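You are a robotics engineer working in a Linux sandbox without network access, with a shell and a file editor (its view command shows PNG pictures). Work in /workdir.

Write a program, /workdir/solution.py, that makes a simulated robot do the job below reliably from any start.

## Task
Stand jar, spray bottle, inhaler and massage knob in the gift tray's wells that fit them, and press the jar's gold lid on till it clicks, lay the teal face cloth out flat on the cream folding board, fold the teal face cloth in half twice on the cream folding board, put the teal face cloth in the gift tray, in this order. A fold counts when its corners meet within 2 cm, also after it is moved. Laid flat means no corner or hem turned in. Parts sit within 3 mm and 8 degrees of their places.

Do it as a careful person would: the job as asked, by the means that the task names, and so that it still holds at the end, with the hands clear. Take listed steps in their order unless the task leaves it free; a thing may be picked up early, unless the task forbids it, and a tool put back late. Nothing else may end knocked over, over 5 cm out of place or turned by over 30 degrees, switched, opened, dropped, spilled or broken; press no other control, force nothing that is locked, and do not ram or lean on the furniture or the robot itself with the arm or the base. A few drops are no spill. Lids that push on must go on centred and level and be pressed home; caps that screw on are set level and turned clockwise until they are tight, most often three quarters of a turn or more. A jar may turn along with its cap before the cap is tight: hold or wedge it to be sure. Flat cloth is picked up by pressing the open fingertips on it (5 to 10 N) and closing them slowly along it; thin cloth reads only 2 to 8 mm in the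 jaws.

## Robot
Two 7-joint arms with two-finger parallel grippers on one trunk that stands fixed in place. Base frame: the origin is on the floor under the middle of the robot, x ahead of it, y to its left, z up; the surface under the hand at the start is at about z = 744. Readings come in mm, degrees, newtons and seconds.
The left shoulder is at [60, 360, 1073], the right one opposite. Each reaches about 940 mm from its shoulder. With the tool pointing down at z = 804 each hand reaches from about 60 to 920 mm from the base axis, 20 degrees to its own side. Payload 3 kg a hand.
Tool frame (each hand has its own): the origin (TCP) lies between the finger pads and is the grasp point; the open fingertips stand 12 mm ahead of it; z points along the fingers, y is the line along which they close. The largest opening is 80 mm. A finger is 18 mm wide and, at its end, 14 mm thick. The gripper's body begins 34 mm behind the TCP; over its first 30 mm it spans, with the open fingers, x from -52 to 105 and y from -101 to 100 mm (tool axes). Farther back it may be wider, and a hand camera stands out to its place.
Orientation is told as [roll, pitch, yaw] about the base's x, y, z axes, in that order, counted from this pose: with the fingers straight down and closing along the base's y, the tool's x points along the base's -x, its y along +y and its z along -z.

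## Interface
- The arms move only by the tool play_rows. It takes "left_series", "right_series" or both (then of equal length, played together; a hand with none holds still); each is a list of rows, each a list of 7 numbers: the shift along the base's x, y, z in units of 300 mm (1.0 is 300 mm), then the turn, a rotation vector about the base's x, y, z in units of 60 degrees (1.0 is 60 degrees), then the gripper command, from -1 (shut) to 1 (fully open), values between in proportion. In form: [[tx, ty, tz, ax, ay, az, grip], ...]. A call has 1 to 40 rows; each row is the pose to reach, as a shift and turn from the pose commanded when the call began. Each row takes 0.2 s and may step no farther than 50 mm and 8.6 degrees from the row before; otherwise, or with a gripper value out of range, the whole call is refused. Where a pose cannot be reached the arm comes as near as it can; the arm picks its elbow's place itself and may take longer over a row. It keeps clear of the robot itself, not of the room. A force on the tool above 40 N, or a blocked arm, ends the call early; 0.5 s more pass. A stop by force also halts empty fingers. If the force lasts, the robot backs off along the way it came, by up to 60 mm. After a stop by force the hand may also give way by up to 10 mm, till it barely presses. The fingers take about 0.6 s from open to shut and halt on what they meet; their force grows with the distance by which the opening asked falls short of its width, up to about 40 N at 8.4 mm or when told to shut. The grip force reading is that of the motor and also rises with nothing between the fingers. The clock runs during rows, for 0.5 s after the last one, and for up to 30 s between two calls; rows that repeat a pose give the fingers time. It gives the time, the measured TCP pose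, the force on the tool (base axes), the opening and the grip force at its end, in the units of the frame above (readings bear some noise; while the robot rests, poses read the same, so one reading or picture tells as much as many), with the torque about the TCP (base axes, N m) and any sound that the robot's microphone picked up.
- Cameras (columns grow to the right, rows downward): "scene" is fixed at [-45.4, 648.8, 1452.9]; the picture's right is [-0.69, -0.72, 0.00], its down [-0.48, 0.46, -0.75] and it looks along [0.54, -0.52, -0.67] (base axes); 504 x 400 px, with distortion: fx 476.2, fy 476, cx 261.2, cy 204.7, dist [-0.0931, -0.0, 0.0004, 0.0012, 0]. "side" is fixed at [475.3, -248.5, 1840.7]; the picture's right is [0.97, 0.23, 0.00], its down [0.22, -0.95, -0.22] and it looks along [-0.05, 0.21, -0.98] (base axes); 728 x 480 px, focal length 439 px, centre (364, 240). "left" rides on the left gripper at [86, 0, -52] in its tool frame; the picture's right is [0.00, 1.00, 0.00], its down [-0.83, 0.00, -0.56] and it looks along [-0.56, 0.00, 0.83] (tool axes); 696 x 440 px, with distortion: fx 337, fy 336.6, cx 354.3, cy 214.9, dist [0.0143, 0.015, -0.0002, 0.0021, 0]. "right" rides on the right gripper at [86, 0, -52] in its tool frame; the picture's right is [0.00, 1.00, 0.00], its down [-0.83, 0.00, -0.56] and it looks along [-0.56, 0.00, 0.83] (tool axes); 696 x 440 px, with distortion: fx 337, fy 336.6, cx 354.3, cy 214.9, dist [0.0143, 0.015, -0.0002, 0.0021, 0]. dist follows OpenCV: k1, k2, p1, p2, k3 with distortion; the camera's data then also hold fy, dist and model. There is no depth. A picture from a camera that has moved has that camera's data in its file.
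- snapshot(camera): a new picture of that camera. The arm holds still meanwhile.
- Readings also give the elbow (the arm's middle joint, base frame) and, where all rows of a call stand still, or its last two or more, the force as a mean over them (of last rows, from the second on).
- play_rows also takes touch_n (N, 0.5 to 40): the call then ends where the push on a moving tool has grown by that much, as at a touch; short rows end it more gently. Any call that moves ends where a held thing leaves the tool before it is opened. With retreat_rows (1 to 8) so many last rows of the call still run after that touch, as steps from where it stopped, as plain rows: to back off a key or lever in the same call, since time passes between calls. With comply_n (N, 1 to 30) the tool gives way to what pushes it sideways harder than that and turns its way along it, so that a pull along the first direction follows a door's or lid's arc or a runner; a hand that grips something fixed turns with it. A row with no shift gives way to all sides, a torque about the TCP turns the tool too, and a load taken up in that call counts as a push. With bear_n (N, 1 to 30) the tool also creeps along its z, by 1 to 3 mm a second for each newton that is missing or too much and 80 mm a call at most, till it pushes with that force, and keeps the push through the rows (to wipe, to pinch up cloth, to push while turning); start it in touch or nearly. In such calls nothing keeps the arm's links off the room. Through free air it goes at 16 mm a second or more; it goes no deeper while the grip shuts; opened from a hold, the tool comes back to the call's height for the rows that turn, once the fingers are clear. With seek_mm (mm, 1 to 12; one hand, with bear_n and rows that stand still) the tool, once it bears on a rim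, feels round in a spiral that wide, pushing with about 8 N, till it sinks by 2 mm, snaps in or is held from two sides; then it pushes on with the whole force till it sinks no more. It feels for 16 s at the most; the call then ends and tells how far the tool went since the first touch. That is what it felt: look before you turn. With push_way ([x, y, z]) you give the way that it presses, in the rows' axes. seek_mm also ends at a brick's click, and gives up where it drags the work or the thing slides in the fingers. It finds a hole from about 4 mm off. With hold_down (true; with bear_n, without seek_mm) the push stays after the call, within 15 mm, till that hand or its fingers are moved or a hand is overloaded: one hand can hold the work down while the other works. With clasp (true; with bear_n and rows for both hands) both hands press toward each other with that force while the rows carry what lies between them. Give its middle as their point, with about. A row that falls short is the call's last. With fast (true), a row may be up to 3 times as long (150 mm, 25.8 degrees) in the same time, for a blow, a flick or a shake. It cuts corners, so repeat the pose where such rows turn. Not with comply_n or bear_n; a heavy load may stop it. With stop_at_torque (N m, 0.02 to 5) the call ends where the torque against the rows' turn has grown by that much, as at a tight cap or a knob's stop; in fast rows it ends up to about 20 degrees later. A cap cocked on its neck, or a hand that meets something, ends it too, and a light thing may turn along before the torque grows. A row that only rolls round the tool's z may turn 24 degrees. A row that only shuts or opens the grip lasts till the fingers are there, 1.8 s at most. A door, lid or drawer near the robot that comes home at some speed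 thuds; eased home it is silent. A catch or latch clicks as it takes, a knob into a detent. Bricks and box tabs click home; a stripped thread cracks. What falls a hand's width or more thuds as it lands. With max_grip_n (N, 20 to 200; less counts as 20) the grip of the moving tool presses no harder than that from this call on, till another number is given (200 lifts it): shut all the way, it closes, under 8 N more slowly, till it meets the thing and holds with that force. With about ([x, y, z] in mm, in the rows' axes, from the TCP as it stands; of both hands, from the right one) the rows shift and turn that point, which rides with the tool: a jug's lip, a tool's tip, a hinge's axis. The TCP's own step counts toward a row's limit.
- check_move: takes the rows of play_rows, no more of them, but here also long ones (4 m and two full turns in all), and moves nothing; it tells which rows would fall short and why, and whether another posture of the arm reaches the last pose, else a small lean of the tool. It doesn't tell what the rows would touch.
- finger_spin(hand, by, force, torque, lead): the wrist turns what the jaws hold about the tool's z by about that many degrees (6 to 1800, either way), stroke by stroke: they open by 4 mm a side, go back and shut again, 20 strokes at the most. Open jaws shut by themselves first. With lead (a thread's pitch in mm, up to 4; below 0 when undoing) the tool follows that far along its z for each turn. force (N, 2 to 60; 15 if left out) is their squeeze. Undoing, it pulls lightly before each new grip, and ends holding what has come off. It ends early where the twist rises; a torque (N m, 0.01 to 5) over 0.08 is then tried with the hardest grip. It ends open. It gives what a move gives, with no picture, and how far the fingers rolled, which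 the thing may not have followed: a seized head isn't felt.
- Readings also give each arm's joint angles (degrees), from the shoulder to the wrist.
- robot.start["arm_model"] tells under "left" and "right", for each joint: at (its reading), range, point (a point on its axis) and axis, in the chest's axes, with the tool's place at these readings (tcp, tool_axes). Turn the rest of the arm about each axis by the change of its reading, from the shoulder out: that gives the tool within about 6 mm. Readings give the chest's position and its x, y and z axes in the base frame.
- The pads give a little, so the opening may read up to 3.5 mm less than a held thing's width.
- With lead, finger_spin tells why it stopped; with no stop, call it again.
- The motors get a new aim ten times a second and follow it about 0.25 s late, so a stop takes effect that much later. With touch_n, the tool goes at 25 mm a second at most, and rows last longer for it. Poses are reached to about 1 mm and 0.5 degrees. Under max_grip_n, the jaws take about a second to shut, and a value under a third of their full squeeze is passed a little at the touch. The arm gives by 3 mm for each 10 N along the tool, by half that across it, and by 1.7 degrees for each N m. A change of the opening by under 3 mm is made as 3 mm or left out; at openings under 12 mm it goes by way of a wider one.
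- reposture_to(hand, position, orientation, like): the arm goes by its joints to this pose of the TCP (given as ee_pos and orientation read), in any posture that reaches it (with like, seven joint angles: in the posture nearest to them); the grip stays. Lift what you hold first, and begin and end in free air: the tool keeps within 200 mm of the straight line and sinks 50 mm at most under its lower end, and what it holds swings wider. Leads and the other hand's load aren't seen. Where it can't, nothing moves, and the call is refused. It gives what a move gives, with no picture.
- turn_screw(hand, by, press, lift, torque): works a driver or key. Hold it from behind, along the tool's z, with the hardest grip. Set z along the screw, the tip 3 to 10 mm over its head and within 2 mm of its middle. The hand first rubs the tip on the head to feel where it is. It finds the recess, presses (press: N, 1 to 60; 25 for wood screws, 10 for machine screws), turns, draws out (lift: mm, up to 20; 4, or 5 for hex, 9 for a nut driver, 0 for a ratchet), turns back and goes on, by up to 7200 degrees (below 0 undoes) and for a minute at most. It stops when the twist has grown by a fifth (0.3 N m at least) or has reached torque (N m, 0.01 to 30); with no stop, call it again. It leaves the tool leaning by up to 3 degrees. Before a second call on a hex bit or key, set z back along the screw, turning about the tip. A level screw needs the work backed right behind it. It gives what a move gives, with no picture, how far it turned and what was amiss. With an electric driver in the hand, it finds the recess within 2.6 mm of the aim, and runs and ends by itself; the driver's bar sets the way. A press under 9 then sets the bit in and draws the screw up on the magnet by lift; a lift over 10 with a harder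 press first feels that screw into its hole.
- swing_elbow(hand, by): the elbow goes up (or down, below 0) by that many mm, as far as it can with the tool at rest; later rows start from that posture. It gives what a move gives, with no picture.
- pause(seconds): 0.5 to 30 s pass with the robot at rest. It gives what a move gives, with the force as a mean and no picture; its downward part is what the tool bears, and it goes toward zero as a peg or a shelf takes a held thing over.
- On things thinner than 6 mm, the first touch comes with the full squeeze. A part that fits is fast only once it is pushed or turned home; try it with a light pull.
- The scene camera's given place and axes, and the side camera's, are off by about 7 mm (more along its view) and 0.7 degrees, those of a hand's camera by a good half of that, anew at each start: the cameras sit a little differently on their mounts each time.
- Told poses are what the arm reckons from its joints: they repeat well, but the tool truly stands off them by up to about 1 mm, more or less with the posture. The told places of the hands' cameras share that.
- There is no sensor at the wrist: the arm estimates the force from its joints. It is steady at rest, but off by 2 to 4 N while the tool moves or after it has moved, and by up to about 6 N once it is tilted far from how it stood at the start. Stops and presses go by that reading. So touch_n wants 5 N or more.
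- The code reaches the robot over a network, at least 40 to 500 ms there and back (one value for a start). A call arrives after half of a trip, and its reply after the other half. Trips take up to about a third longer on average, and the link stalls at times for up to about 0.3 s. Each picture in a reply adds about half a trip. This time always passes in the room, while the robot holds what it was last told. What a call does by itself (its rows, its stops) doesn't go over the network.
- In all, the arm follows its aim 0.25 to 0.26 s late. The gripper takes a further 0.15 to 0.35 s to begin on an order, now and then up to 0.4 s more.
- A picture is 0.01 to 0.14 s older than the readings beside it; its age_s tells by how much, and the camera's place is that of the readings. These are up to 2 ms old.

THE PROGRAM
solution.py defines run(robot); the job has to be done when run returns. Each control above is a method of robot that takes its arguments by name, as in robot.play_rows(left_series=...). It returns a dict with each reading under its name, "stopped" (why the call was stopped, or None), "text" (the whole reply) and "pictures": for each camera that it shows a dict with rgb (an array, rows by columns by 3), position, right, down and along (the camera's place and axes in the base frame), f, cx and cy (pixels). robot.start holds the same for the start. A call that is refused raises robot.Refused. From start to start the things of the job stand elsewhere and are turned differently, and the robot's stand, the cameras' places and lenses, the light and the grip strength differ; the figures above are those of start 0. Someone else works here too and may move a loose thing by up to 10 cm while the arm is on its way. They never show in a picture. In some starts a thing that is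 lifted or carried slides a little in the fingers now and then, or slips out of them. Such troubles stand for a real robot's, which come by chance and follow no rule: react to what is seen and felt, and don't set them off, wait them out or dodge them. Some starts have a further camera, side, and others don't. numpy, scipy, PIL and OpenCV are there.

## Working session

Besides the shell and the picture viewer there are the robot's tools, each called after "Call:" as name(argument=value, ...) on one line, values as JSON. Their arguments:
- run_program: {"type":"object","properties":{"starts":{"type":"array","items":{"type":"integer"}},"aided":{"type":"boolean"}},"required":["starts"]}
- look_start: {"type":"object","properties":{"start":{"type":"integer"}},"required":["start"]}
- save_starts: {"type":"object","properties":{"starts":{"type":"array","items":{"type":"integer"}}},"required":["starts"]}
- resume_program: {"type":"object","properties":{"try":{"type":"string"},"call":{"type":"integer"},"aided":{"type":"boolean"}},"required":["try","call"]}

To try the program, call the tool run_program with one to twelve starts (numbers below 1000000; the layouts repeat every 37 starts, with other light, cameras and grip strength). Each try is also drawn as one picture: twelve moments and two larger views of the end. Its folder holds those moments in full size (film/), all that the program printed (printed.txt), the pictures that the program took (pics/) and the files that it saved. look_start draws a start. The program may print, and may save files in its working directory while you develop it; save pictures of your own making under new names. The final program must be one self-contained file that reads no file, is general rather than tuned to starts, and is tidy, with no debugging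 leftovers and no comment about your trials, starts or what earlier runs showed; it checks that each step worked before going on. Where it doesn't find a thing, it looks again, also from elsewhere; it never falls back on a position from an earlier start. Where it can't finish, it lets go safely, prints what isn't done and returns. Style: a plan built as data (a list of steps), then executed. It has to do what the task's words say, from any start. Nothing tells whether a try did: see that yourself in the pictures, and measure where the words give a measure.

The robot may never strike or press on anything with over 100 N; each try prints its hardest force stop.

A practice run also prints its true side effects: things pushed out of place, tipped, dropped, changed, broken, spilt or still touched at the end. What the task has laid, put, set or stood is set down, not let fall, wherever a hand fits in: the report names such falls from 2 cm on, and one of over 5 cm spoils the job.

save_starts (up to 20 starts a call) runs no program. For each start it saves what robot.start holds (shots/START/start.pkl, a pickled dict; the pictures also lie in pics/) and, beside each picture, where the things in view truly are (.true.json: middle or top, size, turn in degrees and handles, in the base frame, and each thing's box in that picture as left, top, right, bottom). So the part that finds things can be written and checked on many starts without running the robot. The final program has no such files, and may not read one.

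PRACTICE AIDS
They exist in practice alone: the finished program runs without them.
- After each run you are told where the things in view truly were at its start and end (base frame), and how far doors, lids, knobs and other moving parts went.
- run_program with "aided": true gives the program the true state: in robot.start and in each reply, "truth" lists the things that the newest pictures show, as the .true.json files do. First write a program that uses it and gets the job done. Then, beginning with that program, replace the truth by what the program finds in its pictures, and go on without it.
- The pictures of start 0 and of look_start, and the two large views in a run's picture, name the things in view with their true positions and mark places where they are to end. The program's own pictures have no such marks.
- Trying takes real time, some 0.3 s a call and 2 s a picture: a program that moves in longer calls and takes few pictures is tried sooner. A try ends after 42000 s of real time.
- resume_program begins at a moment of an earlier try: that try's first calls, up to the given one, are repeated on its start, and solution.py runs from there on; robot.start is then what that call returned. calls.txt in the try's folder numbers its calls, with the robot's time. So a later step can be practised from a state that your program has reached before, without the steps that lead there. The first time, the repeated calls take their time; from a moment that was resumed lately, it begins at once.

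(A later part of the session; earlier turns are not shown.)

```bash
cd /workdir; mkdir -p tools scratch; cat > tools/summ.py <<'E'
import json,pickle,glob
for s in range(37):
    d=pickle.load(open(f'shots/{s}/start.pkl','rb'))
    T={}
    for f in glob.glob(f'shots/{s}/pics/*.true.json'):
        for t in json.load(open(f))['things']: T[t['name']]=t
    print('==',s,list(d['pictures']),d['left_ee_pos'],d['right_ee_pos'],d['chest position'], d['pictures']['scene']['position'], d['pictures'].get('side',{}).get('position'))
    for n,t in sorted(T.items()):
        print('   ',n,{k:v for k,v in t.items() if k not in('name','box','corners')})
E
python3 tools/summ.py | cut -c1-260 | head -150
```

```text
== 0 ['scene', 'right', 'left', 'side'] [430.5, 370.5, 1057.7] [482.7, -47.7, 1011.6] [0.1, -0.1, 1072.8] [ -45.4  648.8 1452.9] [ 475.3 -248.5 1840.7]
    brown gift tray {'centre': [522.0, -301.0, 755.0], 'size': [206.0, 268.0, 30.0], 'yaw': 99.0, 'tilt': 0, 'foot_top_z': [740.0, 770.0]}
    cream folding board {'top': [522.0, 25.0, 744.0], 'size': [366.0, 366.0], 'yaw': -90.0}
    gift tray {'top': [554.0, -296.0, 744.0], 'size': [196.0, 194.0], 'yaw': 99.0}
    gold lid {'centre': [593.0, 276.0, 748.0], 'size': [44.0, 44.0, 16.0], 'yaw': -10.0, 'tilt': 0, 'foot_top_z': [740.0, 756.0]}
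    green balm jar {'centre': [542.0, 438.0, 759.0], 'size': [44.0, 44.0, 38.0], 'yaw': -14.0, 'tilt': 0, 'foot_top_z': [740.0, 778.0]}
    open bottle of rub {'centre': [235.0, 636.0, 771.0], 'size': [30.0, 30.0, 54.0], 'yaw': 51.0, 'tilt': 0, 'foot_top_z': [744.0, 798.0]}
    sealed spray bottle {'centre': [637.0, 462.0, 779.0], 'size': [30.0, 30.0, 78.0], 'yaw': -94.0, 'tilt': 0, 'foot_top_z': [740.0, 818.0]}
    teal face cloth {'centre': [394.0, 374.0, 762.0], 'top_z': 801.0, 'own_corners': [[477.0, 422.0, 753.0], [417.0, 305.0, 743.0], [395.0, 250.0, 743.0], [434.0, 507.0, 743.0]], 'lies_open': 0.28}
    white inhaler stick {'centre': [687.0, 348.0, 773.0], 'size': [17.0, 17.0, 66.0], 'yaw': -50.0, 'tilt': 0, 'foot_top_z': [740.0, 805.0]}
    wooden massage knob {'centre': [452.0, 235.0, 769.0], 'size': [37.0, 37.0, 58.0], 'yaw': -108.0, 'tilt': 0, 'foot_top_z': [740.0, 798.0]}
== 1 ['scene', 'right', 'left', 'side'] [610.7, 336.7, 1034.0] [617.4, -142.3, 1082.1] [0.1, -0.1, 1073.0] [ 223.4 -600.9 1406.5] [ 790.7  396.2 1764.4]
    brown gift tray {'centre': [689.0, -291.0, 755.0], 'size': [206.0, 268.0, 30.0], 'yaw': -91.0, 'tilt': 0, 'foot_top_z': [740.0, 770.0]}
    cream folding board {'top': [722.0, 25.0, 744.0], 'size': [366.0, 366.0], 'yaw': -90.0}
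    gift tray {'top': [656.0, -290.0, 744.0], 'size': [196.0, 194.0], 'yaw': -91.0}
    gold lid {'centre': [752.0, 249.0, 748.0], 'size': [44.0, 44.0, 16.0], 'yaw': -129.0, 'tilt': 0, 'foot_top_z': [740.0, 756.0]}
    green balm jar {'centre': [891.0, 276.0, 759.0], 'size': [44.0, 44.0, 38.0], 'yaw': -138.0, 'tilt': 0, 'foot_top_z': [740.0, 778.0]}
    open bottle of rub {'centre': [435.0, 636.0, 771.0], 'size': [30.0, 30.0, 54.0], 'yaw': 51.0, 'tilt': 0, 'foot_top_z': [744.0, 798.0]}
    sealed spray bottle {'centre': [798.0, 361.0, 779.0], 'size': [30.0, 30.0, 78.0], 'yaw': -75.0, 'tilt': 0, 'foot_top_z': [740.0, 818.0]}
    teal face cloth {'centre': [579.0, 387.0, 765.0], 'top_z': 812.0, 'own_corners': [[666.0, 423.0, 743.0], [584.0, 329.0, 743.0], [652.0, 299.0, 743.0], [577.0, 499.0, 746.0]], 'lies_open': 0.25}
    white inhaler stick {'centre': [810.0, 260.0, 773.0], 'size': [17.0, 17.0, 66.0], 'yaw': 42.0, 'tilt': 0, 'foot_top_z': [740.0, 805.0]}
    wooden massage knob {'centre': [923.0, 364.0, 769.0], 'size': [37.0, 37.0, 58.0], 'yaw': 65.0, 'tilt': 0, 'foot_top_z': [740.0, 798.0]}
== 2 ['scene', 'right', 'left', 'side'] [405.2, 361.2, 1063.1] [600.8, -163.8, 1042.1] [-0.1, 0.1, 1073.0] [ 368.4 -788.6 1411.8] [ 567.6 -171.9 2216. ]
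    brown gift tray {'centre': [509.0, -317.0, 755.0], 'size': [206.0, 268.0, 30.0], 'yaw': -85.0, 'tilt': 0, 'foot_top_z': [740.0, 770.0]}
    cream folding board {'top': [522.0, 25.0, 744.0], 'size': [366.0, 366.0], 'yaw': -90.0}
    gift tray {'top': [476.0, -320.0, 744.0], 'size': [196.0, 194.0], 'yaw': -85.0}
    gold lid {'centre': [445.0, 233.0, 748.0], 'size': [44.0, 44.0, 16.0], 'yaw': 8.0, 'tilt': 0, 'foot_top_z': [740.0, 756.0]}
    green balm jar {'centre': [604.0, 323.0, 759.0], 'size': [44.0, 44.0, 38.0], 'yaw': 142.0, 'tilt': 0, 'foot_top_z': [740.0, 778.0]}
    open bottle of rub {'centre': [235.0, 636.0, 771.0], 'size': [30.0, 30.0, 54.0], 'yaw': 51.0, 'tilt': 0, 'foot_top_z': [744.0, 798.0]}
    sealed spray bottle {'centre': [671.0, 287.0, 779.0], 'size': [30.0, 30.0, 78.0], 'yaw': -100.0, 'tilt': 0, 'foot_top_z': [740.0, 818.0]}
    teal face cloth {'centre': [432.0, 394.0, 767.0], 'top_z': 811.0, 'own_corners': [[521.0, 429.0, 755.0], [444.0, 337.0, 743.0], [401.0, 282.0, 743.0], [468.0, 469.0, 743.0]], 'lies_open': 0.22}
    white inhaler stick {'centre': [621.0, 499.0, 773.0], 'size': [17.0, 17.0, 66.0], 'yaw': -179.0, 'tilt': 0, 'foot_top_z': [740.0, 805.0]}
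    wooden massage knob {'centre': [515.0, 320.0, 769.0], 'size': [37.0, 37.0, 58.0], 'yaw': -15.0, 'tilt': 0, 'foot_top_z': [740.0, 798.0]}
== 3 ['scene', 'right', 'left', 'side'] [477.6, 444.8, 1095.9] [483.3, -41.7, 1013.2] [0.2, 0.2, 1073.1] [ 140.3  747.7 1393.7] [ 638.6  -55.2 1865.2]
    brown gift tray {'centre': [644.0, -245.0, 755.0], 'size': [206.0, 268.0, 30.0], 'yaw': -75.0, 'tilt': 0, 'foot_top_z': [740.0, 770.0]}
    cream folding board {'top': [672.0, 75.0, 744.0], 'size': [366.0, 366.0], 'yaw': -90.0}
    gift tray {'top': [612.0, -253.0, 744.0], 'size': [196.0, 194.0], 'yaw': -75.0}
    gold lid {'centre': [821.0, 424.0, 748.0], 'size': [44.0, 44.0, 16.0], 'yaw': -75.0, 'tilt': 0, 'foot_top_z': [740.0, 756.0]}
    green balm jar {'centre': [847.0, 499.0, 759.0], 'size': [44.0, 44.0, 38.0], 'yaw': -37.0, 'tilt': 0, 'foot_top_z': [740.0, 778.0]}
    open bottle of rub {'centre': [385.0, 686.0, 771.0], 'size': [30.0, 30.0, 54.0], 'yaw': 51.0, 'tilt': 0, 'foot_top_z': [744.0, 798.0]}
    sealed spray bottle {'centre': [818.0, 312.0, 779.0], 'size': [30.0, 30.0, 78.0], 'yaw': 72.0, 'tilt': 0, 'foot_top_z': [740.0, 818.0]}
    teal face cloth {'centre': [533.0, 404.0, 767.0], 'top_z': 819.0, 'own_corners': [[615.0, 449.0, 745.0], [552.0, 344.0, 743.0], [474.0, 334.0, 774.0], [552.0, 525.0, 744.0]], 'lies_open': 0.21}
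    white inhaler stick {'centre': [700.0, 519.0, 773.0], 'size': [17.0, 17.0, 66.0], 'yaw': -82.0, 'tilt': 0, 'foot_top_z': [740.0, 805.0]}
    wooden massage knob {'centre': [721.0, 410.0, 769.0], 'size': [37.0, 37.0, 58.0], 'yaw': -103.0, 'tilt': 0, 'foot_top_z': [740.0, 798.0]}
== 4 ['scene', 'right', 'left', 'side'] [219.8, 748.6, 1066.7] [483.6, 41.9, 1003.7] [-0.0, 0.2, 1073.0] [ 470.3 1243.5 1888.9] [ 651.7  481.9 1922. ]
    brown gift tray {'centre': [638.0, -138.0, 755.0], 'size': [206.0, 268.0, 30.0], 'yaw': -89.0, 'tilt': 0, 'foot_top_z': [740.0, 770.0]}
    cream folding board {'top': [622.0, 175.0, 744.0], 'size': [366.0, 366.0], 'yaw': -90.0}
    gift tray {'top': [606.0, -138.0, 744.0], 'size': [196.0, 194.0], 'yaw': -89.0}
    gold lid {'centre': [764.0, 498.0, 748.0], 'size': [44.0, 44.0, 16.0], 'yaw': 99.0, 'tilt': 0, 'foot_top_z': [740.0, 756.0]}
    green balm jar {'centre': [778.0, 421.0, 759.0], 'size': [44.0, 44.0, 38.0], 'yaw': -141.0, 'tilt': 0, 'foot_top_z': [740.0, 778.0]}
    open bottle of rub {'centre': [335.0, 844.0, 771.0], 'size': [30.0, 30.0, 54.0], 'yaw': -168.0, 'tilt': 0, 'foot_top_z': [744.0, 798.0]}
    sealed spray bottle {'centre': [646.0, 400.0, 779.0], 'size': [30.0, 30.0, 78.0], 'yaw': -91.0, 'tilt': 0, 'foot_top_z': [740.0, 818.0]}
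    small blue tray {'centre': [275.0, 815.0, 747.0], 'size': [125.0, 190.0, 14.0], 'yaw': -90.0, 'tilt': 0, 'foot_top_z': [740.0, 754.0]}
    teal face cloth {'centre': [532.0, 540.0, 764.0], 'top_z': 809.0, 'own_corners': [[614.0, 592.0, 756.0], [550.0, 469.0, 744.0], [522.0, 406.0, 765.0], [566.0, 656.0, 743.0]], 'lies_open': 0.25}
    white inhaler stick {'centre': [613.0, 451.0, 773.0], 'size': [17.0, 17.0, 66.0], 'yaw': -20.0, 'tilt': 0, 'foot_top_z': [740.0, 805.0]}
    wooden massage knob {'centre': [763.0, 569.0, 769.0], 'size': [37.0, 37.0, 58.0], 'yaw': -160.0, 'tilt': 0, 'foot_top_z': [740.0, 798.0]}
== 5 ['scene', 'right', 'left', 'side'] [478.1, 330.3, 1025.7] [620.7, -133.4, 1091.1] [-0.1, -0.0, 1072.9] [ 802.7 -639.  1582.4] [ 736.2   92.1 1859.5]
    brown gift tray {'centre': [678.0, -305.0, 755.0], 'size': [206.0, 268.0, 30.0], 'yaw': -101.0, 'tilt': 0, 'foot_top_z': [740.0, 770.0]}
    cream folding board {'top': [722.0, 25.0, 744.0], 'size': [366.0, 366.0], 'yaw': -90.0}
    gift tray {'top': [646.0, -299.0, 744.0], 'size': [196.0, 194.0], 'yaw': -101.0}
    gold lid {'centre': [576.0, 243.0, 748.0], 'size': [44.0, 44.0, 16.0], 'yaw': 84.0, 'tilt': 0, 'foot_top_z': [740.0, 756.0]}
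    green balm jar {'centre': [840.0, 355.0, 759.0], 'size': [44.0, 44.0, 38.0], 'yaw': -98.0, 'tilt': 0, 'foot_top_z': [740.0, 778.0]}
    open bottle of rub {'centre': [435.0, 694.0, 771.0], 'size': [30.0, 30.0, 54.0], 'yaw': -168.0, 'tilt': 0, 'foot_top_z': [744.0, 798.0]}
    sealed spray bottle {'centre': [765.0, 396.0, 779.0], 'size': [30.0, 30.0, 78.0], 'yaw': -171.0, 'tilt': 0, 'foot_top_z': [740.0, 818.0]}
    teal face cloth {'centre': [584.0, 414.0, 766.0], 'top_z': 811.0, 'own_corners': [[671.0, 453.0, 749.0], [600.0, 347.0, 743.0], [576.0, 381.0, 792.0], [594.0, 519.0, 744.0]], 'lies_open': 0.22}
    white inhaler stick {'centre': [895.0, 244.0, 773.0], 'size': [17.0, 17.0, 66.0], 'yaw': 56.0, 'tilt': 0, 'foot_top_z': [740.0, 805.0]}
    wooden massage knob {'centre': [907.0, 388.0, 769.0], 'size': [37.0, 37.0, 58.0], 'yaw': -42.0, 'tilt': 0, 'foot_top_z': [740.0, 798.0]}
== 6 ['scene', 'right', 'left', 'side'] [462.1, 308.0, 1023.0] [408.2, -45.1, 1082.7] [0.1, -0.0, 1073.0] [ 547.9 -567.5 1613.8] [ 584.3  354.5 1787.7]
    brown gift tray {'centre': [562.0, -285.0, 755.0], 'size': [206.0, 268.0, 30.0], 'yaw': -91.0, 'tilt': 0, 'foot_top_z': [740.0, 770.0]}
    cream folding board {'top': [622.0, 25.0, 744.0], 'size': [366.0, 366.0], 'yaw': -90.0}
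    gift tray {'top': [530.0, -284.0, 744.0], 'size': [196.0, 194.0], 'yaw': -91.0}
    gold lid {'centre': [752.0, 268.0, 748.0], 'size': [44.0, 44.0, 16.0], 'yaw': -150.0, 'tilt': 0, 'foot_top_z': [740.0, 756.0]}
    green balm jar {'centre': [572.0, 256.0, 759.0], 'size': [44.0, 44.0, 38.0], 'yaw': -88.0, 'tilt': 0, 'foot_top_z': [740.0, 778.0]}
    open bottle of rub {'centre': [335.0, 636.0, 771.0], 'size': [30.0, 30.0, 54.0], 'yaw': 51.0, 'tilt': 0, 'foot_top_z': [744.0, 798.0]}
    sealed spray bottle {'centre': [788.0, 431.0, 779.0], 'size': [30.0, 30.0, 78.0], 'yaw': -10.0, 'tilt': 0, 'foot_top_z': [740.0, 818.0]}
    teal face cloth {'centre': [478.0, 357.0, 763.0], 'top_z': 803.0, 'own_corners': [[576.0, 398.0, 743.0], [499.0, 300.0, 743.0], [455.0, 251.0, 743.0], [526.0, 479.0, 743.0]], 'lies_open': 0.27}
    white inhaler stick {'centre': [666.0, 454.0, 773.0], 'size': [17.0, 17.0, 66.0], 'yaw': -86.0, 'tilt': 0, 'foot_top_z': [740.0, 805.0]}
    wooden massage knob {'centre': [679.0, 255.0, 769.0], 'size': [37.0, 37.0, 58.0], 'yaw': 73.0, 'tilt': 0, 'foot_top_z': [740.0, 798.0]}
== 7 ['scene', 'right', 'left', 'side'] [510.5, 402.1, 1026.7] [625.4, 9.4, 1062.7] [0.1, 0.1, 1072.9] [ 571.7 1097.1 1800. ] [ 359.7 -148.  1819.8]
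    brown gift tray {'centre': [650.0, -208.0, 755.0], 'size': [206.0, 268.0, 30.0], 'yaw': 77.0, 'tilt': 0, 'foot_top_z': [740.0, 770.0]}
    cream folding board {'top': [622.0, 125.0, 744.0], 'size': [366.0, 366.0], 'yaw': -90.0}
    gift tray {'top': [682.0, -216.0, 744.0], 'size': [196.0, 194.0], 'yaw': 77.0}
    gold lid {'centre': [659.0, 357.0, 748.0], 'size': [44.0, 44.0, 16.0], 'yaw': 39.0, 'tilt': 0, 'foot_top_z': [740.0, 756.0]}
    green balm jar {'centre': [658.0, 466.0, 759.0], 'size': [44.0, 44.0, 38.0], 'yaw': 133.0, 'tilt': 0, 'foot_top_z': [740.0, 778.0]}
    sealed spray bottle {'centre': [760.0, 340.0, 779.0], 'size': [30.0, 30.0, 78.0], 'yaw': 83.0, 'tilt': 0, 'foot_top_z': [740.0, 818.0]}
    teal face cloth {'centre': [501.0, 465.0, 766.0], 'top_z': 815.0, 'own_corners': [[580.0, 514.0, 743.0], [509.0, 414.0, 744.0], [477.0, 348.0, 760.0], [530.0, 561.0, 743.0]], 'lies_open': 0.24}
    white inhaler stick {'centre': [759.0, 474.0, 773.0], 'size': [17.0, 17.0, 66.0], 'yaw': 17.0, 'tilt': 0, 'foot_top_z': [740.0, 805.0]}
    wooden massage knob {'centre': [668.0, 548.0, 769.0], 'size': [37.0, 37.0, 58.0], 'yaw': 27.0, 'tilt': 0, 'foot_top_z': [740.0, 798.0]}
== 8 ['scene', 'right', 'left', 'side'] [398.6, 440.7, 1063.1] [621.9, -25.1, 1011.2] [-0.1, -0.2, 1073.0] [ 551.4  873.5 1486.3] [ 691.8   58.8 1853.1]
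    brown gift tray {'centre': [593.0, -208.0, 755.0], 'size': [206.0, 268.0, 30.0], 'yaw': -99.0, 'tilt': 0, 'foot_top_z': [740.0, 770.0]}
    cream folding board {'top': [622.0, 125.0, 744.0], 'size': [366.0, 366.0], 'yaw': -90.0}
    gift tray {'top': [561.0, -203.0, 744.0], 'size': [196.0, 194.0], 'yaw': -99.0}
    gold lid {'centre': [642.0, 457.0, 748.0], 'size': [44.0, 44.0, 16.0], 'yaw': 147.0, 'tilt': 0, 'foot_top_z': [740.0, 756.0]}
    green balm jar {'centre': [760.0, 520.0, 759.0], 'size': [44.0, 44.0, 38.0], 'yaw': -20.0, 'tilt': 0, 'foot_top_z': [740.0, 778.0]}
    open bottle of rub {'centre': [335.0, 736.0, 771.0], 'size': [30.0, 30.0, 54.0], 'yaw': 51.0, 'tilt': 0, 'foot_top_z': [744.0, 798.0]}
    sealed spray bottle {'centre': [829.0, 387.0, 779.0], 'size': [30.0, 30.0, 78.0], 'yaw': -159.0, 'tilt': 0, 'foot_top_z': [740.0, 818.0]}
    teal face cloth {'centre': [491.0, 446.0, 761.0], 'top_z': 805.0, 'own_corners': [[574.0, 502.0, 743.0], [508.0, 376.0, 743.0], [538.0, 322.0, 743.0], [516.0, 551.0, 743.0]], 'lies_open': 0.27}
    white inhaler stick {'centre': [730.0, 321.0, 773.0], 'size': [17.0, 17.0, 66.0], 'yaw': 126.0, 'tilt': 0, 'foot_top_z': [740.0, 805.0]}
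    wooden massage knob {'centre': [726.0, 426.0, 769.0], 'size': [37.0, 37.0, 58.0], 'yaw': -38.0, 'tilt': 0, 'foot_top_z': [740.0, 798.0]}
== 9 ['scene', 'right', 'left', 'side'] [402.7, 438.1, 1083.6] [483.4, -46.6, 1021.7] [0.0, -0.1, 1073.0] [ 486.7  754.  1572.4] [ 581.5   46.5 1851.4]
    brown gift tray {'centre': [537.0, -248.0, 755.0], 'size': [206.0, 268.0, 30.0], 'yaw': -88.0, 'tilt': 0, 'foot_top_z': [740.0, 770.0]}
    cream folding board {'top': [572.0, 75.0, 744.0], 'size': [366.0, 366.0], 'yaw': -90.0}
    gift tray {'top': [505.0, -249.0, 744.0], 'size': [196.0, 194.0], 'yaw': -88.0}
    gold lid {'centre': [587.0, 330.0, 748.0], 'size': [44.0, 44.0, 16.0], 'yaw': -1.0, 'tilt': 0, 'foot_top_z': [740.0, 756.0]}
    green balm jar {'centre': [717.0, 397.0, 759.0], 'size': [44.0, 44.0, 38.0], 'yaw': -97.0, 'tilt': 0, 'foot_top_z': [740.0, 778.0]}
    sealed spray bottle {'centre': [585.0, 447.0, 779.0], 'size': [30.0, 30.0, 78.0], 'yaw': 27.0, 'tilt': 0, 'foot_top_z': [740.0, 818.0]}
    teal face cloth {'centre': [425.0, 452.0, 763.0], 'top_z': 818.0, 'own_corners': [[527.0, 462.0, 743.0], [431.0, 388.0, 743.0], [395.0, 427.0, 799.0], [475.0, 569.0, 743.0]], 'lies_open': 0.25}
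    white inhaler stick {'centre': [420.0, 322.0, 773.0], 'size': [17.0, 17.0, 66.0], 'yaw': -165.0, 'tilt': 0, 'foot_top_z': [740.0, 805.0]}
    wooden massage knob {'centre': [666.0, 478.0, 769.0], 'size': [37.0, 37.0, 58.0], 'yaw': 33.0, 'tilt': 0, 'foot_top_z': [740.0, 798.0]}
== 10 ['scene', 'right', 'left', 'side'] [453.6, 274.3, 1065.3] [482.9, -54.1, 1044.7] [-0.1, -0.2, 1073.0] [ 619.1 1182.5 2217.4] [ 706.6 -240.8 1832.7]
    brown gift tray {'centre': [568.0, -326.0, 755.0], 'size': [206.0, 268.0, 30.0], 'yaw': -89.0, 'tilt': 0, 'foot_top_z': [740.0, 770.0]}
    cream folding board {'top': [622.0, 25.0, 744.0], 'size': [366.0, 366.0], 'yaw': -90.0}
    gift tray {'top': [536.0, -327.0, 744.0], 'size': [196.0, 194.0], 'yaw': -89.0}
    gold lid {'centre': [616.0, 337.0, 748.0], 'size': [44.0, 44.0, 16.0], 'yaw': -94.0, 'tilt': 0, 'foot_top_z': [740.0, 756.0]}
    green balm jar {'centre': [765.0, 416.0, 759.0], 'size': [44.0, 44.0, 38.0], 'yaw': -107.0, 'tilt': 0, 'foot_top_z': [740.0, 778.0]}
    sealed spray bottle {'centre': [662.0, 415.0, 779.0], 'size': [30.0, 30.0, 78.0], 'yaw': -107.0, 'tilt': 0, 'foot_top_z': [740.0, 818.0]}
    teal face cloth {'centre': [483.0, 333.0, 763.0], 'top_z': 806.0, 'own_corners': [[584.0, 353.0, 743.0], [497.0, 279.0, 743.0], [469.0, 300.0, 794.0], [513.0, 463.0, 744.0]], 'lies_open': 0.26}
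    white inhaler stick {'centre': [739.0, 490.0, 773.0], 'size': [17.0, 17.0, 66.0], 'yaw': 119.0, 'tilt': 0, 'foot_top_z': [740.0, 805.0]}
    wooden massage knob {'centre': [667.0, 514.0, 769.0], 'size': [37.0, 37.0, 58.0], 'yaw': 66.0, 'tilt': 0, 'foot_top_z': [740.0, 798.0]}
== 11 ['scene', 'right', 'left', 'side'] [519.6, 386.1, 1090.0] [618.2, -116.1, 1051.7] [-0.1, -0.1, 1073.1] [ 772.2  607.2 1657. ] [ 635.2  -58.9 1858.8]
    brown gift tray {'centre': [694.0, -301.0, 755.0], 'size': [206.0, 268.0, 30.0], 'yaw': 81.0, 'tilt': 0, 'foot_top_z': [740.0, 770.0]}
    cream folding board {'top': [722.0, 25.0, 744.0], 'size': [366.0, 366.0], 'yaw': -90.0}
    gift tray {'top': [727.0, -306.0, 744.0], 'size': [196.0, 194.0], 'yaw': 81.0}
    gold lid {'centre': [908.0, 390.0, 748.0], 'size': [44.0, 44.0, 16.0], 'yaw': 160.0, 'tilt': 0, 'foot_top_z': [740.0, 756.0]}
    green balm jar {'centre': [820.0, 344.0, 759.0], 'size': [44.0, 44.0, 38.0], 'yaw': 132.0, 'tilt': 0, 'foot_top_z': [740.0, 778.0]}
    open bottle of rub {'centre': [375.0, 636.0, 771.0], 'size': [30.0, 30.0, 54.0], 'yaw': 4.0, 'tilt': 0, 'foot_top_z': [744.0, 798.0]}
    sealed spray bottle {'centre': [818.0, 413.0, 779.0], 'size': [30.0, 30.0, 78.0], 'yaw': 176.0, 'tilt': 0, 'foot_top_z': [740.0, 818.0]}
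    teal face cloth {'centre': [593.0, 395.0, 767.0], 'top_z': 814.0, 'own_corners': [[674.0, 445.0, 753.0], [611.0, 327.0, 743.0], [529.0, 328.0, 763.0], [632.0, 498.0, 743.0]], 'lies_open': 0.22}
    white inhaler stick {'centre': [879.0, 280.0, 773.0], 'size': [17.0, 17.0, 66.0], 'yaw': 109.0, 'tilt': 0, 'foot_top_z': [740.0, 805.0]}
    wooden massage knob {'centre': [700.0, 302.0, 769.0], 'size': [37.0, 37.0, 58.0], 'yaw': 8.0, 'tilt': 0, 'foot_top_z': [740.0, 798.0]}
== 12 ['scene', 'right', 'left', 'side'] [223.1, 746.7, 1104.0] [407.5, 49.3, 1054.6] [-0.1, 0.1, 1073.0] [ 731.4 -604.4 1553.7] [ 758.3  -57.8 1927. ]
    brown gift tray {'centre': [674.0, -153.0, 755.0], 'size': [206.0, 268.0, 30.0], 'yaw': 98.0, 'tilt': 0, 'foot_top_z': [740.0, 770.0]}
    cream folding board {'top': [672.0, 175.0, 744.0], 'size': [366.0, 366.0], 'yaw': -90.0}
    gift tray {'top': [707.0, -148.0, 744.0], 'size': [196.0, 194.0], 'yaw': 98.0}
    gold lid {'centre': [759.0, 398.0, 748.0], 'size': [44.0, 44.0, 16.0], 'yaw': -117.0, 'tilt': 0, 'foot_top_z': [740.0, 756.0]}
    green balm jar {'centre': [810.0, 601.0, 759.0], 'size': [44.0, 44.0, 38.0], 'yaw': 171.0, 'tilt': 0, 'foot_top_z': [740.0, 778.0]}
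    open bottle of rub {'centre': [385.0, 844.0, 771.0], 'size': [30.0, 30.0, 54.0], 'yaw': -168.0, 'tilt': 0, 'foot_top_z': [744.0, 798.0]}
    sealed spray bottle {'centre': [746.0, 639.0, 779.0], 'size': [30.0, 30.0, 78.0], 'yaw': 17.0, 'tilt': 0, 'foot_top_z': [740.0, 818.0]}
    small blue tray {'centre': [325.0, 815.0, 747.0], 'size': [125.0, 190.0, 14.0], 'yaw': -90.0, 'tilt': 0, 'foot_top_z': [740.0, 754.0]}
    teal face cloth {'centre': [554.0, 503.0, 766.0], 'top_z': 815.0, 'own_corners': [[649.0, 515.0, 753.0], [546.0, 440.0, 743.0], [502.0, 375.0, 757.0], [591.0, 614.0, 747.0]], 'lies_open': 0.23}
    white inhaler stick {'centre': [661.0, 605.0, 773.0], 'size': [17.0, 17.0, 66.0], 'yaw': 46.0, 'tilt': 0, 'foot_top_z': [740.0, 805.0]}
    wooden massage knob {'centre': [764.0, 488.0, 769.0], 'size': [37.0, 37.0, 58.0], 'yaw': 138.0, 'tilt': 0, 'foot_top_z': [740.0, 798.0]}
== 13 ['scene', 'right', 'left', 'side'] [366.4, 474.0, 1104.6] [477.0, 90.5, 1107.4] [0.2, 0.0, 1073.1] [-139.3  797.  1389.2] [ 590.9  196.7 1903.3]
    brown gift tray {'centre': [472.0, -170.0, 755.0], 'size': [206.0, 268.0, 30.0], 'yaw': -95.0, 'tilt': 0, 'foot_top_z': [740.0, 770.0]}
    cream folding board {'top': [522.0, 175.0, 744.0], 'size': [366.0, 366.0], 'yaw': -90.0}
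    gift tray {'top': [440.0, -167.0, 744.0], 'size': [196.0, 194.0], 'yaw': -95.0}
    gold lid {'centre': [480.0, 383.0, 748.0], 'size': [44.0, 44.0, 16.0], 'yaw': 116.0, 'tilt': 0, 'foot_top_z': [740.0, 756.0]}
    green balm jar {'centre': [687.0, 493.0, 759.0], 'size': [44.0, 44.0, 38.0], 'yaw': 131.0, 'tilt': 0, 'foot_top_z': [740.0, 778.0]}
    sealed spray bottle {'centre': [617.0, 592.0, 779.0], 'size': [30.0, 30.0, 78.0], 'yaw': -99.0, 'tilt': 0, 'foot_top_z': [740.0, 818.0]}
    teal face cloth {'centre': [390.0, 529.0, 763.0], 'top_z': 801.0, 'own_corners': [[492.0, 547.0, 752.0], [400.0, 472.0, 743.0], [418.0, 429.0, 746.0], [443.0, 617.0, 744.0]], 'lies_open': 0.24}Traceback (most recent call last):
  File "/workdir/tools/summ.py", line 9, in <module>
    print('   ',n,{k:v for k,v in t.items() if k not in('name','box','corners')})
    ~~~~~^^^^^^^^^^^^^^^^^^^^^^^^^^^^^^^^^^^^^^^^^^^^^^^^^^^^^^^^^^^^^^^^^^^^^^^^
BrokenPipeError: [Errno 32] Broken pipe
```

```bash
cd /workdir; cat > tools/mont.py <<'E'
import sys,cv2,numpy as np
def mont(files,out,cols,scale=1.0,labels=None):
    ims=[cv2.imread(f) if isinstance(f,str) else f for f in files]
    ims=[cv2.resize(i,None,fx=scale,fy=scale,interpolation=cv2.INTER_AREA if scale<1 else cv2.INTER_CUBIC) for i in ims]
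    h=max(i.shape[0] for i in ims);w=max(i.shape[1] for i in ims)
    rows=(len(ims)+cols-1)//cols
    M=np.zeros((rows*h,cols*w,3),np.uint8)
    for k,i in enumerate(ims):
        r,c=divmod(k,cols);M[r*h:r*h+i.shape[0],c*w:c*w+i.shape[1]]=i
        lab=labels[k] if labels else (files[k][-28:] if isinstance(files[k],str) else str(k))
        cv2.putText(M,lab,(c*w+3,r*h+14),0,0.45,(0,0,255),1)
    cv2.imwrite(out,M)
if __name__=='__main__':
    mont(sys.argv[4:],sys.argv[1],int(sys.argv[2]),float(sys.argv[3]))
E
python3 tools/mont.py scratch/m1.png 4 1 $(for i in 0 1 2 3 4 5 6 7 8 9 10 11; do echo shots/$i/pics/000_scene.png; done)
```

```text
(no output)
```

View /workdir/scratch/m1.png

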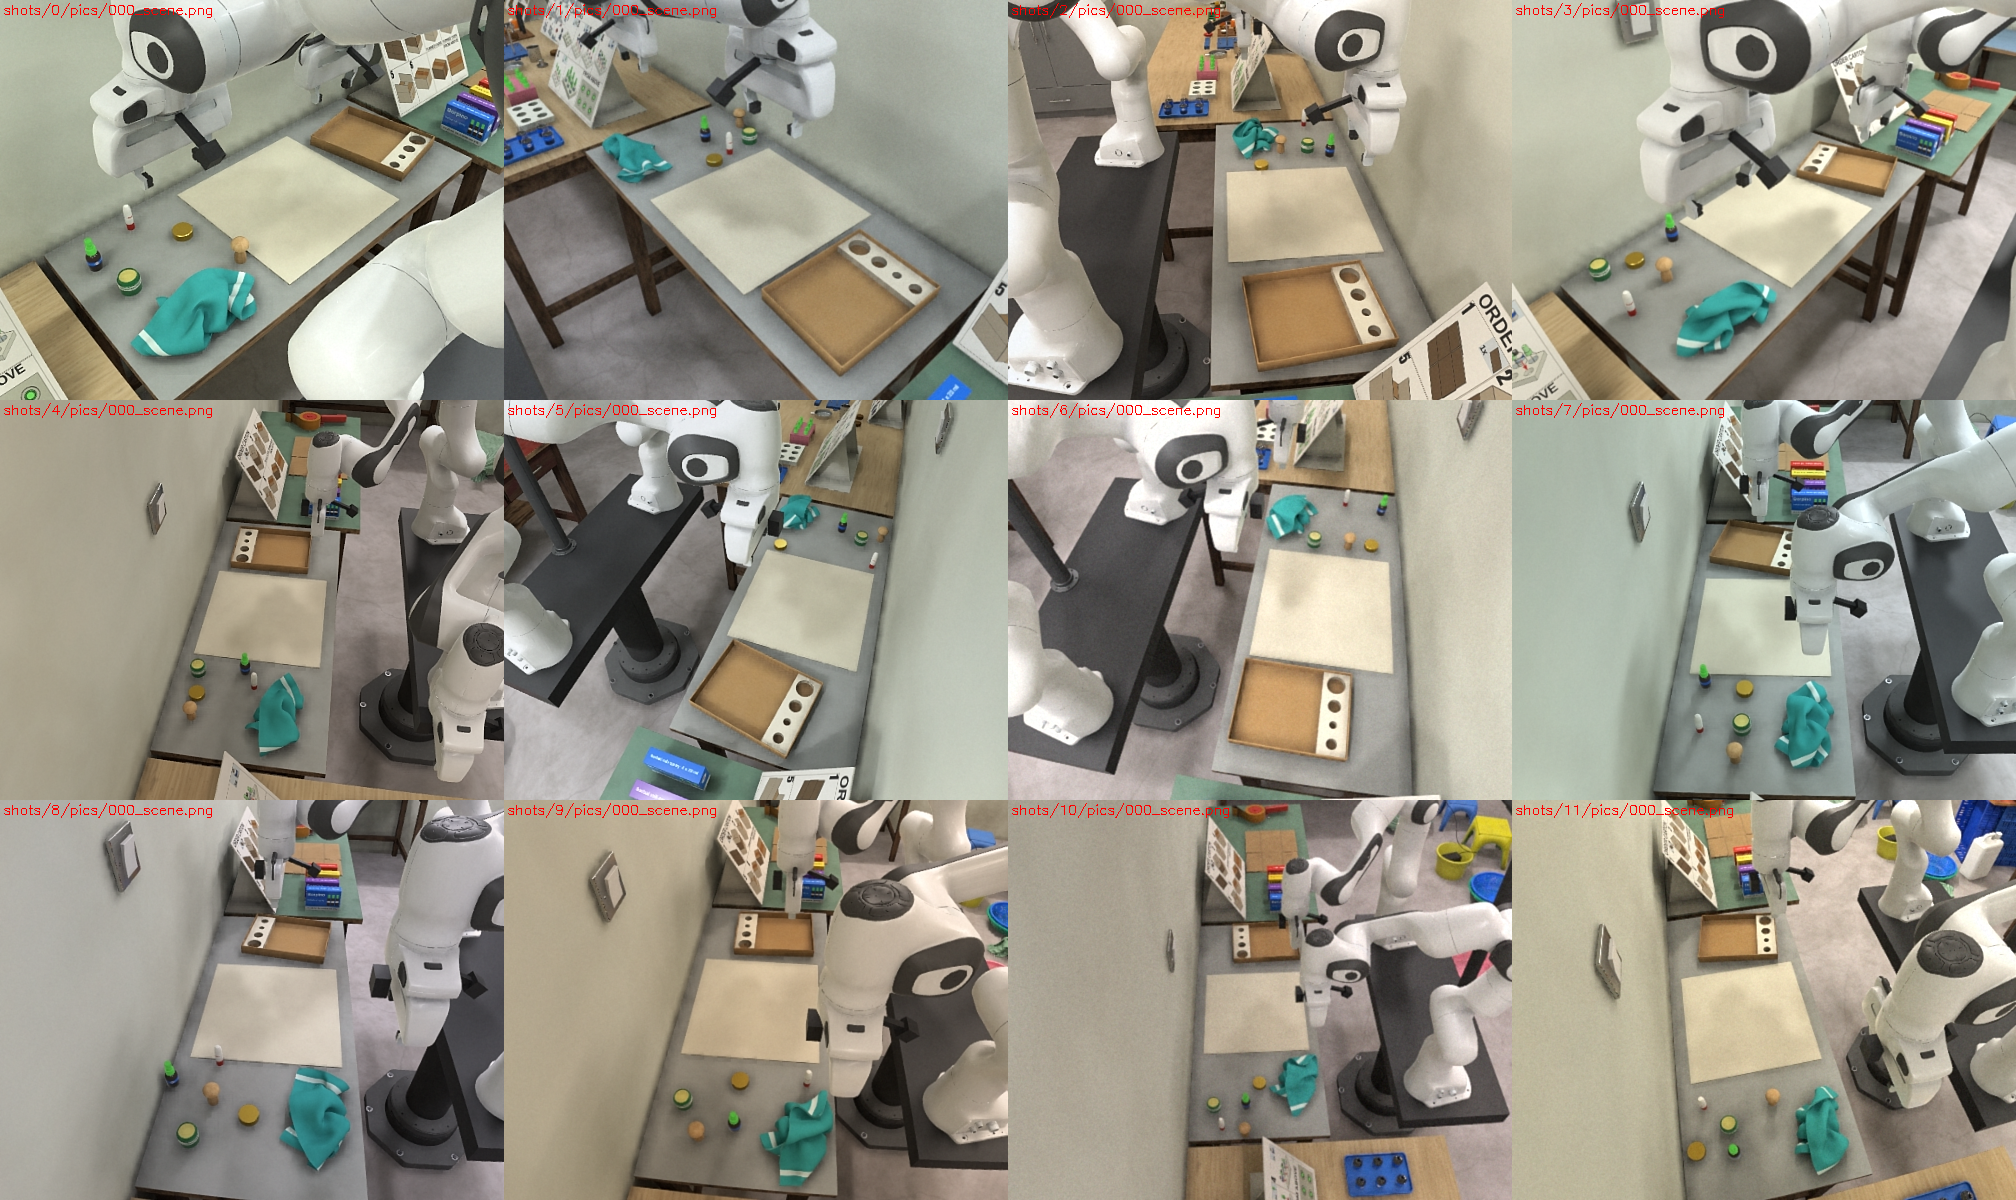

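```bash
cd /workdir; cat > tools/summ.py <<'E'
import json,pickle,glob
import numpy as np
for s in range(37):
    d=pickle.load(open(f'shots/{s}/start.pkl','rb'))
    T={}
    for f in glob.glob(f'shots/{s}/pics/*.true.json'):
        for t in json.load(open(f))['things']: T[t['name']]=t
    b=T['cream folding board'];B=np.array(b['top'][:2])
    r=lambda n:'%4d,%4d'%tuple(np.array(T[n]['centre'][:2])-B) if n in T else '   --    '
    print(s,'S' if 'side' in d['pictures'] else '-',b['top'],b['size'][0],'tray',r('brown gift tray'),T['brown gift tray']['yaw'],'|',r('gold lid'),'|',r('green balm jar'),'|',r('sealed spray bottle'),'|',r('white inhaler stick'),'|',r('wooden massage knob'),'|',r('teal face cloth'), sorted(set(tuple(T[n]['size']) for n in T if 'size' in T[n] and n in('gold lid','green balm jar','sealed spray bottle','white inhaler stick','wooden massage knob','brown gift tray')))==[(17,17,66),(30,30,78),(37,37,58),(44,44,16),(44,44,38),(206,268,30)])
E
python3 tools/summ.py
```

```text
0 S [522.0, 25.0, 744.0] 366.0 tray    0,-326 99.0 |   71, 251 |   20, 413 |  115, 437 |  165, 323 |  -70, 210 | -128, 349 True
1 S [722.0, 25.0, 744.0] 366.0 tray  -33,-316 -91.0 |   30, 224 |  169, 251 |   76, 336 |   88, 235 |  201, 339 | -143, 362 True
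2 S [522.0, 25.0, 744.0] 366.0 tray  -13,-342 -85.0 |  -77, 208 |   82, 298 |  149, 262 |   99, 474 |   -7, 295 |  -90, 369 True
3 S [672.0, 75.0, 744.0] 366.0 tray  -28,-320 -75.0 |  149, 349 |  175, 424 |  146, 237 |   28, 444 |   49, 335 | -139, 329 True
4 S [622.0, 175.0, 744.0] 366.0 tray   16,-313 -89.0 |  142, 323 |  156, 246 |   24, 225 |   -9, 276 |  141, 394 |  -90, 365 True
5 S [722.0, 25.0, 744.0] 366.0 tray  -44,-330 -101.0 | -146, 218 |  118, 330 |   43, 371 |  173, 219 |  185, 363 | -138, 389 True
6 S [622.0, 25.0, 744.0] 366.0 tray  -60,-310 -91.0 |  130, 243 |  -50, 231 |  166, 406 |   44, 429 |   57, 230 | -144, 332 True
7 S [622.0, 125.0, 744.0] 366.0 tray   28,-333 77.0 |   37, 232 |   36, 341 |  138, 215 |  137, 349 |   46, 423 | -121, 340 True
8 S [622.0, 125.0, 744.0] 366.0 tray  -29,-333 -99.0 |   20, 332 |  138, 395 |  207, 262 |  108, 196 |  104, 301 | -131, 321 True
9 S [572.0, 75.0, 744.0] 366.0 tray  -35,-323 -88.0 |   15, 255 |  145, 322 |   13, 372 | -152, 247 |   94, 403 | -147, 377 True
10 S [622.0, 25.0, 744.0] 366.0 tray  -54,-351 -89.0 |   -6, 312 |  143, 391 |   40, 390 |  117, 465 |   45, 489 | -139, 308 True
11 S [722.0, 25.0, 744.0] 366.0 tray  -28,-326 81.0 |  186, 365 |   98, 319 |   96, 388 |  157, 255 |  -22, 277 | -129, 370 True
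12 S [672.0, 175.0, 744.0] 366.0 tray    2,-328 98.0 |   87, 223 |  138, 426 |   74, 464 |  -11, 430 |   92, 313 | -118, 328 True
13 S [522.0, 175.0, 744.0] 366.0 tray  -50,-345 -95.0 |  -42, 208 |  165, 318 |   95, 417 |   84, 285 |  -29, 468 | -132, 354 True
14 S [572.0, 325.0, 744.0] 366.0 tray  -12,-313 -86.0 |   20, 250 |  163, 410 |  -43, 261 |   94, 372 |   88, 313 | -144, 387 True
15 S [572.0, 125.0, 744.0] 366.0 tray   50,-350 80.0 |  109, 298 |   99, 402 |  187, 409 |   29, 323 |  200, 257 | -122, 333 True
16 S [522.0, 325.0, 744.0] 366.0 tray   51,-319 -93.0 |  133, 269 |  114, 360 |  116, 450 |   65, 298 |  -39, 235 | -148, 341 True
17 S [622.0, 275.0, 744.0] 366.0 tray   47,-332 -98.0 |  180, 425 |   76, 389 | -152, 215 |  127, 342 |   95, 459 | -103, 378 True
18 S [572.0, 175.0, 744.0] 366.0 tray  -63,-316 -87.0 |   -1, 245 |  135, 286 |  154, 350 |   69, 325 |  147, 476 | -134, 310 True
19 S [522.0, 125.0, 744.0] 366.0 tray  -50,-318 -87.0 |   52, 405 |  -28, 213 |   39, 328 |  -45, 457 |  176, 246 | -122, 357 True
20 S [622.0, 25.0, 744.0] 366.0 tray  -58,-335 -93.0 |   23, 257 |   -8, 445 |  -39, 247 |   93, 292 |  129, 383 | -142, 365 True
21 S [522.0, 225.0, 744.0] 366.0 tray   44,-332 -98.0 |  117, 431 |   36, 295 |  161, 282 |   19, 231 |  170, 213 |  -95, 363 True
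22 S [672.0, 75.0, 744.0] 366.0 tray   40,-313 -87.0 |  144, 284 |  187, 208 |  112, 202 |  108, 349 |  166, 419 | -129, 376 True
23 S [522.0, 125.0, 744.0] 366.0 tray   45,-316 -86.0 |   43, 248 |   73, 340 |  164, 411 |  -50, 267 |   81, 442 | -133, 341 True
24 S [622.0, 225.0, 744.0] 366.0 tray   -9,-314 -89.0 |  105, 213 |  105, 297 |   20, 446 |  104, 447 |  -23, 259 | -128, 359 True
25 S [522.0, 25.0, 744.0] 366.0 tray    2,-342 89.0 |   65, 236 |  112, 421 |   57, 313 |  -31, 264 |  158, 240 | -124, 371 True
26 S [672.0, 275.0, 744.0] 366.0 tray   -6,-319 -89.0 |  100, 252 | -114, 219 |  -29, 226 |  135, 308 |   69, 396 | -103, 376 True
27 S [572.0, 325.0, 744.0] 366.0 tray   22,-336 -83.0 |  136, 296 |   32, 362 |  145, 369 |  -58, 228 |   90, 437 | -128, 322 True
28 S [622.0, 25.0, 744.0] 366.0 tray  -33,-319 -85.0 |   58, 269 |  135, 266 |  207, 185 |  202, 257 |  -19, 283 | -162, 366 True
29 S [572.0, 75.0, 744.0] 366.0 tray   61,-337 84.0 |   73, 336 |  184, 404 |  118, 423 |  189, 490 |  -16, 257 |  -91, 306 True
30 S [622.0, 25.0, 744.0] 366.0 tray  -17,-321 -96.0 |   45, 399 |  125, 273 |   -6, 308 |  -35, 472 | -107, 221 | -153, 361 True
31 S [622.0, 25.0, 744.0] 366.0 tray   27,-323 -88.0 |  -43, 235 |  109, 435 |  177, 424 |   52, 425 |   61, 300 | -116, 367 True
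32 S [622.0, 25.0, 744.0] 366.0 tray   33,-336 87.0 |  130, 292 |  134, 390 |  114, 479 |   13, 226 |   -9, 275 | -124, 383 True
33 S [622.0, 225.0, 744.0] 366.0 tray   34,-339 -91.0 |  -13, 315 |  175, 246 |   23, 242 |  127, 307 |  151, 384 | -132, 394 True
34 S [622.0, 25.0, 744.0] 366.0 tray   57,-313 -80.0 |  173, 437 |  176, 248 | -114, 219 |   26, 358 |   61, 239 |  -95, 394 True
35 S [572.0, 75.0, 744.0] 366.0 tray   42,-318 -91.0 |  -19, 273 |  124, 291 |  158, 371 |  -33, 210 |   19, 380 | -130, 314 True
36 S [522.0, 25.0, 744.0] 366.0 tray  -47,-333 -100.0 |  -14, 244 |   95, 320 |  152, 324 |  -18, 342 |  143, 420 | -145, 366 True
```

```bash
cd /workdir; pip list 2>/dev/null | head -50; which gcc g++ cc; cat > solution.py <<'E'
import time, os
import numpy as np
from scipy.spatial.transform import Rotation as Rot

def run(robot):
    st = {'r': robot.start}
    print(os.getcwd(), [k for k in dir(robot) if not k.startswith('_')])
    def rot(h): return Rot.from_euler('xyz', st['r'][h+'_orientation'], degrees=True)
    def move(h, p, rpy=(0,0,0), grip=1, **kw):
        p0 = np.array(st['r'][h+'_ee_pos']); d = np.array(p)-p0
        rv = (Rot.from_euler('xyz', rpy, degrees=True)*rot(h).inv()).as_rotvec(degrees=True)
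        n = int(max(np.linalg.norm(d)/40, np.linalg.norm(rv)/8, 1))+1
        rows = [list(d*k/n/300)+list(rv*k/n/60)+[grip] for k in range(1, n+1)]
        t=time.time()
        r = robot.play_rows(**{h+'_series': rows}, **kw); st['r']=r
        print('move', h, p, n, 'real', round(time.time()-t,2), list(r['pictures']), r['clock'], r[h+'_ee_pos'], r[h+'_orientation'], r['stopped'])
        return r
    r = move('right', [500,-300,950])
    print(r['text']); print(r.keys())
    print(r.get('truth'))
    t=time.time(); s = robot.snapshot(camera='right'); print(time.time()-t, s['text'], s.keys())
    r = move('right', [450,-300,880], (0,-20,0))
    r = move('left', [560,330,900], (0,0,0))
    r = move('left', [450,370,980], (0,30,0))
    print(robot.check_move(left_series=[[2,0,-0.5,0,0,0,1]]))
E
```

```text
which: no gcc in (/usr/local/sbin:/usr/local/bin:/usr/sbin:/usr/bin:/sbin:/bin)
which: no g++ in (/usr/local/sbin:/usr/local/bin:/usr/sbin:/usr/bin:/sbin:/bin)
which: no cc in (/usr/local/sbin:/usr/local/bin:/usr/sbin:/usr/bin:/sbin:/bin)
```

Call:
run_program(starts=[0], aided=true)

```text
start 0: the program ran to its end; ended at 7 s after 6 calls; force stops 0; side effects: none; picture: runs/004_start0/film.png
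truly, at the start (base frame, mm): brown gift tray middle [522.0, -301.0, 755.0], turned 99.0 degrees; green balm jar middle [542.0, 438.0, 759.0], turned -14.0 degrees; sealed spray bottle middle [637.0, 462.0, 779.0], turned -94.0 degrees; white inhaler stick middle [687.0, 348.0, 773.0], turned -50.0 degrees; wooden massage knob middle [452.0, 235.0, 769.0], turned -108.0 degrees; gold lid middle [593.0, 276.0, 748.0], turned -10.0 degrees; teal face cloth middle [394.0, 374.0, 762.0], its own corners [[477.0, 422.0, 753.0], [417.0, 305.0, 743.0], [395.0, 250.0, 743.0], [434.0, 507.0, 743.0]], 28% lying open; cream folding board top [522.0, 25.0, 744.0], turned -90.0 degrees; gift tray top [554.0, -296.0, 744.0], turned 99.0 degrees; open bottle of rub middle [235.0, 636.0, 771.0], turned 51.0 degrees
truly, at the end (base frame, mm): brown gift tray middle [522.0, -301.0, 755.0], turned 99.0 degrees; green balm jar middle [542.0, 438.0, 759.0], turned -14.0 degrees; sealed spray bottle middle [637.0, 462.0, 779.0], turned -94.0 degrees; white inhaler stick middle [687.0, 348.0, 773.0], turned -50.0 degrees; wooden massage knob middle [452.0, 235.0, 769.0], turned -108.0 degrees; gold lid middle [593.0, 276.0, 748.0], turned -10.0 degrees; teal face cloth middle [394.0, 374.0, 762.0], its own corners [[477.0, 422.0, 753.0], [417.0, 305.0, 743.0], [395.0, 250.0, 743.0], [434.0, 507.0, 743.0]], 28% lying open; cream folding board top [522.0, 25.0, 744.0], turned -90.0 degrees; gift tray top [554.0, -296.0, 744.0], turned 99.0 degrees; blue spray box middle [375.0, -535.0, 781.0], turned 0.0 degrees; purple roll-on box middle [379.0, -603.0, 781.0], turned 0.0 degrees; open bottle of rub middle [235.0, 636.0, 771.0], turned 51.0 degrees; carton leaflet middle [644.0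, -685.0, 873.0], turned -90.0 degrees; open bottle of rub middle [175.0, 636.0, 771.0], turned 4.0 degrees
degrees; no clear posture reaches the last pose from here)', 'left hand would fall short': 'row 1 (row 1: the arm is stretched; short by 308.0 mm and 0.0 degrees; no clear posture reaches the last pose from here)', 'truth': [{'name': 'brown gift tray', 'centre': [522.0, -301.0, 755.0], 'size': [206.0, 268.0, 30.0], 'yaw': 99.0, 'tilt': 0, 'foot_top_z': [740.0, 770.0]}, {'name': 'green balm jar', 'centre': [542.0, 438.0, 759.0], 'size': [44.0, 44.0, 38.0], 'yaw': -14.0, 'tilt': 0, 'foot_top_z': [740.0, 778.0]}, {'name': 'sealed spray bottle', 'centre': [637.0, 462.0, 779.0], 'size': [30.0, 30.0, 78.0], 'yaw': -94.0, 'tilt': 0, 'foot_top_z': [740.0, 818.0]}, {'name': 'white inhaler stick', 'centre': [687.0, 348.0, 773.0], 'size': [17.0, 17.0, 66.0], 'yaw': -50.0, 'tilt': 0, 'foot_top_z': [740.0, 805.0]}, {'name': 'wooden massage knob', 'centre': [452.0, 235.0, 769.0], 'size': [37.0, 37.0, 58.0], 'yaw': -108.0, 'tilt': 0, 'foot_top_z': [740.0, 798.0]}, {'name': 'gold lid', 'centre': [593.0, 276.0, 748.0], 'size': [44.0, 44.0, 16.0], 'yaw': -10.0, 'tilt': 0, 'foot_top_z': [740.0, 756.0]}, {'name': 'teal face cloth', 'centre': [394.0, 374.0, 762.0], 'corners': [[334.0, 304.0, 747.0], [395.0, 250.0, 743.0], [434.0, 507.0, 743.0], [399.0, 501.0, 744.0]], 'top_z': 801.0, 'own_corners': [[477.0, 422.0, 753.0], [417.0, 305.0, 743.0], [395.0, 250.0, 743.0], [434.0, 507.0, 743.0]], 'lies_open': 0.28}, {'name': 'cream folding board', 'top': [522.0, 25.0, 744.0], 'size': [366.0, 366.0], 'yaw': -90.0}, {'name': 'gift tray', 'top': [554.0, -296.0, 744.0], 'size': [196.0, 194.0], 'yaw': 99.0}, {'name': 'blue spray box', 'centre': [375.0, -535.0, 781.0], 'size': [128.0, 35.0, 82.0],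 'yaw': 0.0, 'tilt': 0, 'foot_top_z': [740.0, 822.0]}, {'name': 'purple roll-on box', 'centre': [379.0, -603.0, 781.0], 'size': [128.0, 35.0, 82.0], 'yaw': 0.0, 'tilt': 0, 'foot_top_z': [740.0, 822.0]}, {'name': 'yellow balm box', 'centre': [375.0, -671.0, 781.0], 'size': [128.0, 35.0, 82.0], 'yaw': 0.0, 'tilt': 0, 'foot_top_z': [740.0, 822.0]}, {'name': 'open bottle of rub', 'centre': [235.0, 636.0, 771.0], 'size': [30.0, 30.0, 54.0], 'yaw': 51.0, 'tilt': 0, 'foot_top_z': [744.0, 798.0]}, {'name': 'carton leaflet', 'centre': [644.0, -685.0, 873.0], 'size': [420.0, 193.0, 265.0], 'yaw': -90.0, 'tilt': 0, 'foot_top_z': [740.0, 1005.0]}, {'name': 'open bottle of rub', 'centre': [175.0, 636.0, 771.0], 'size': [30.0, 30.0, 54.0], 'yaw': 4.0, 'tilt': 0, 'foot_top_z': [744.0, 798.0]}], 'pictures': {}}
```

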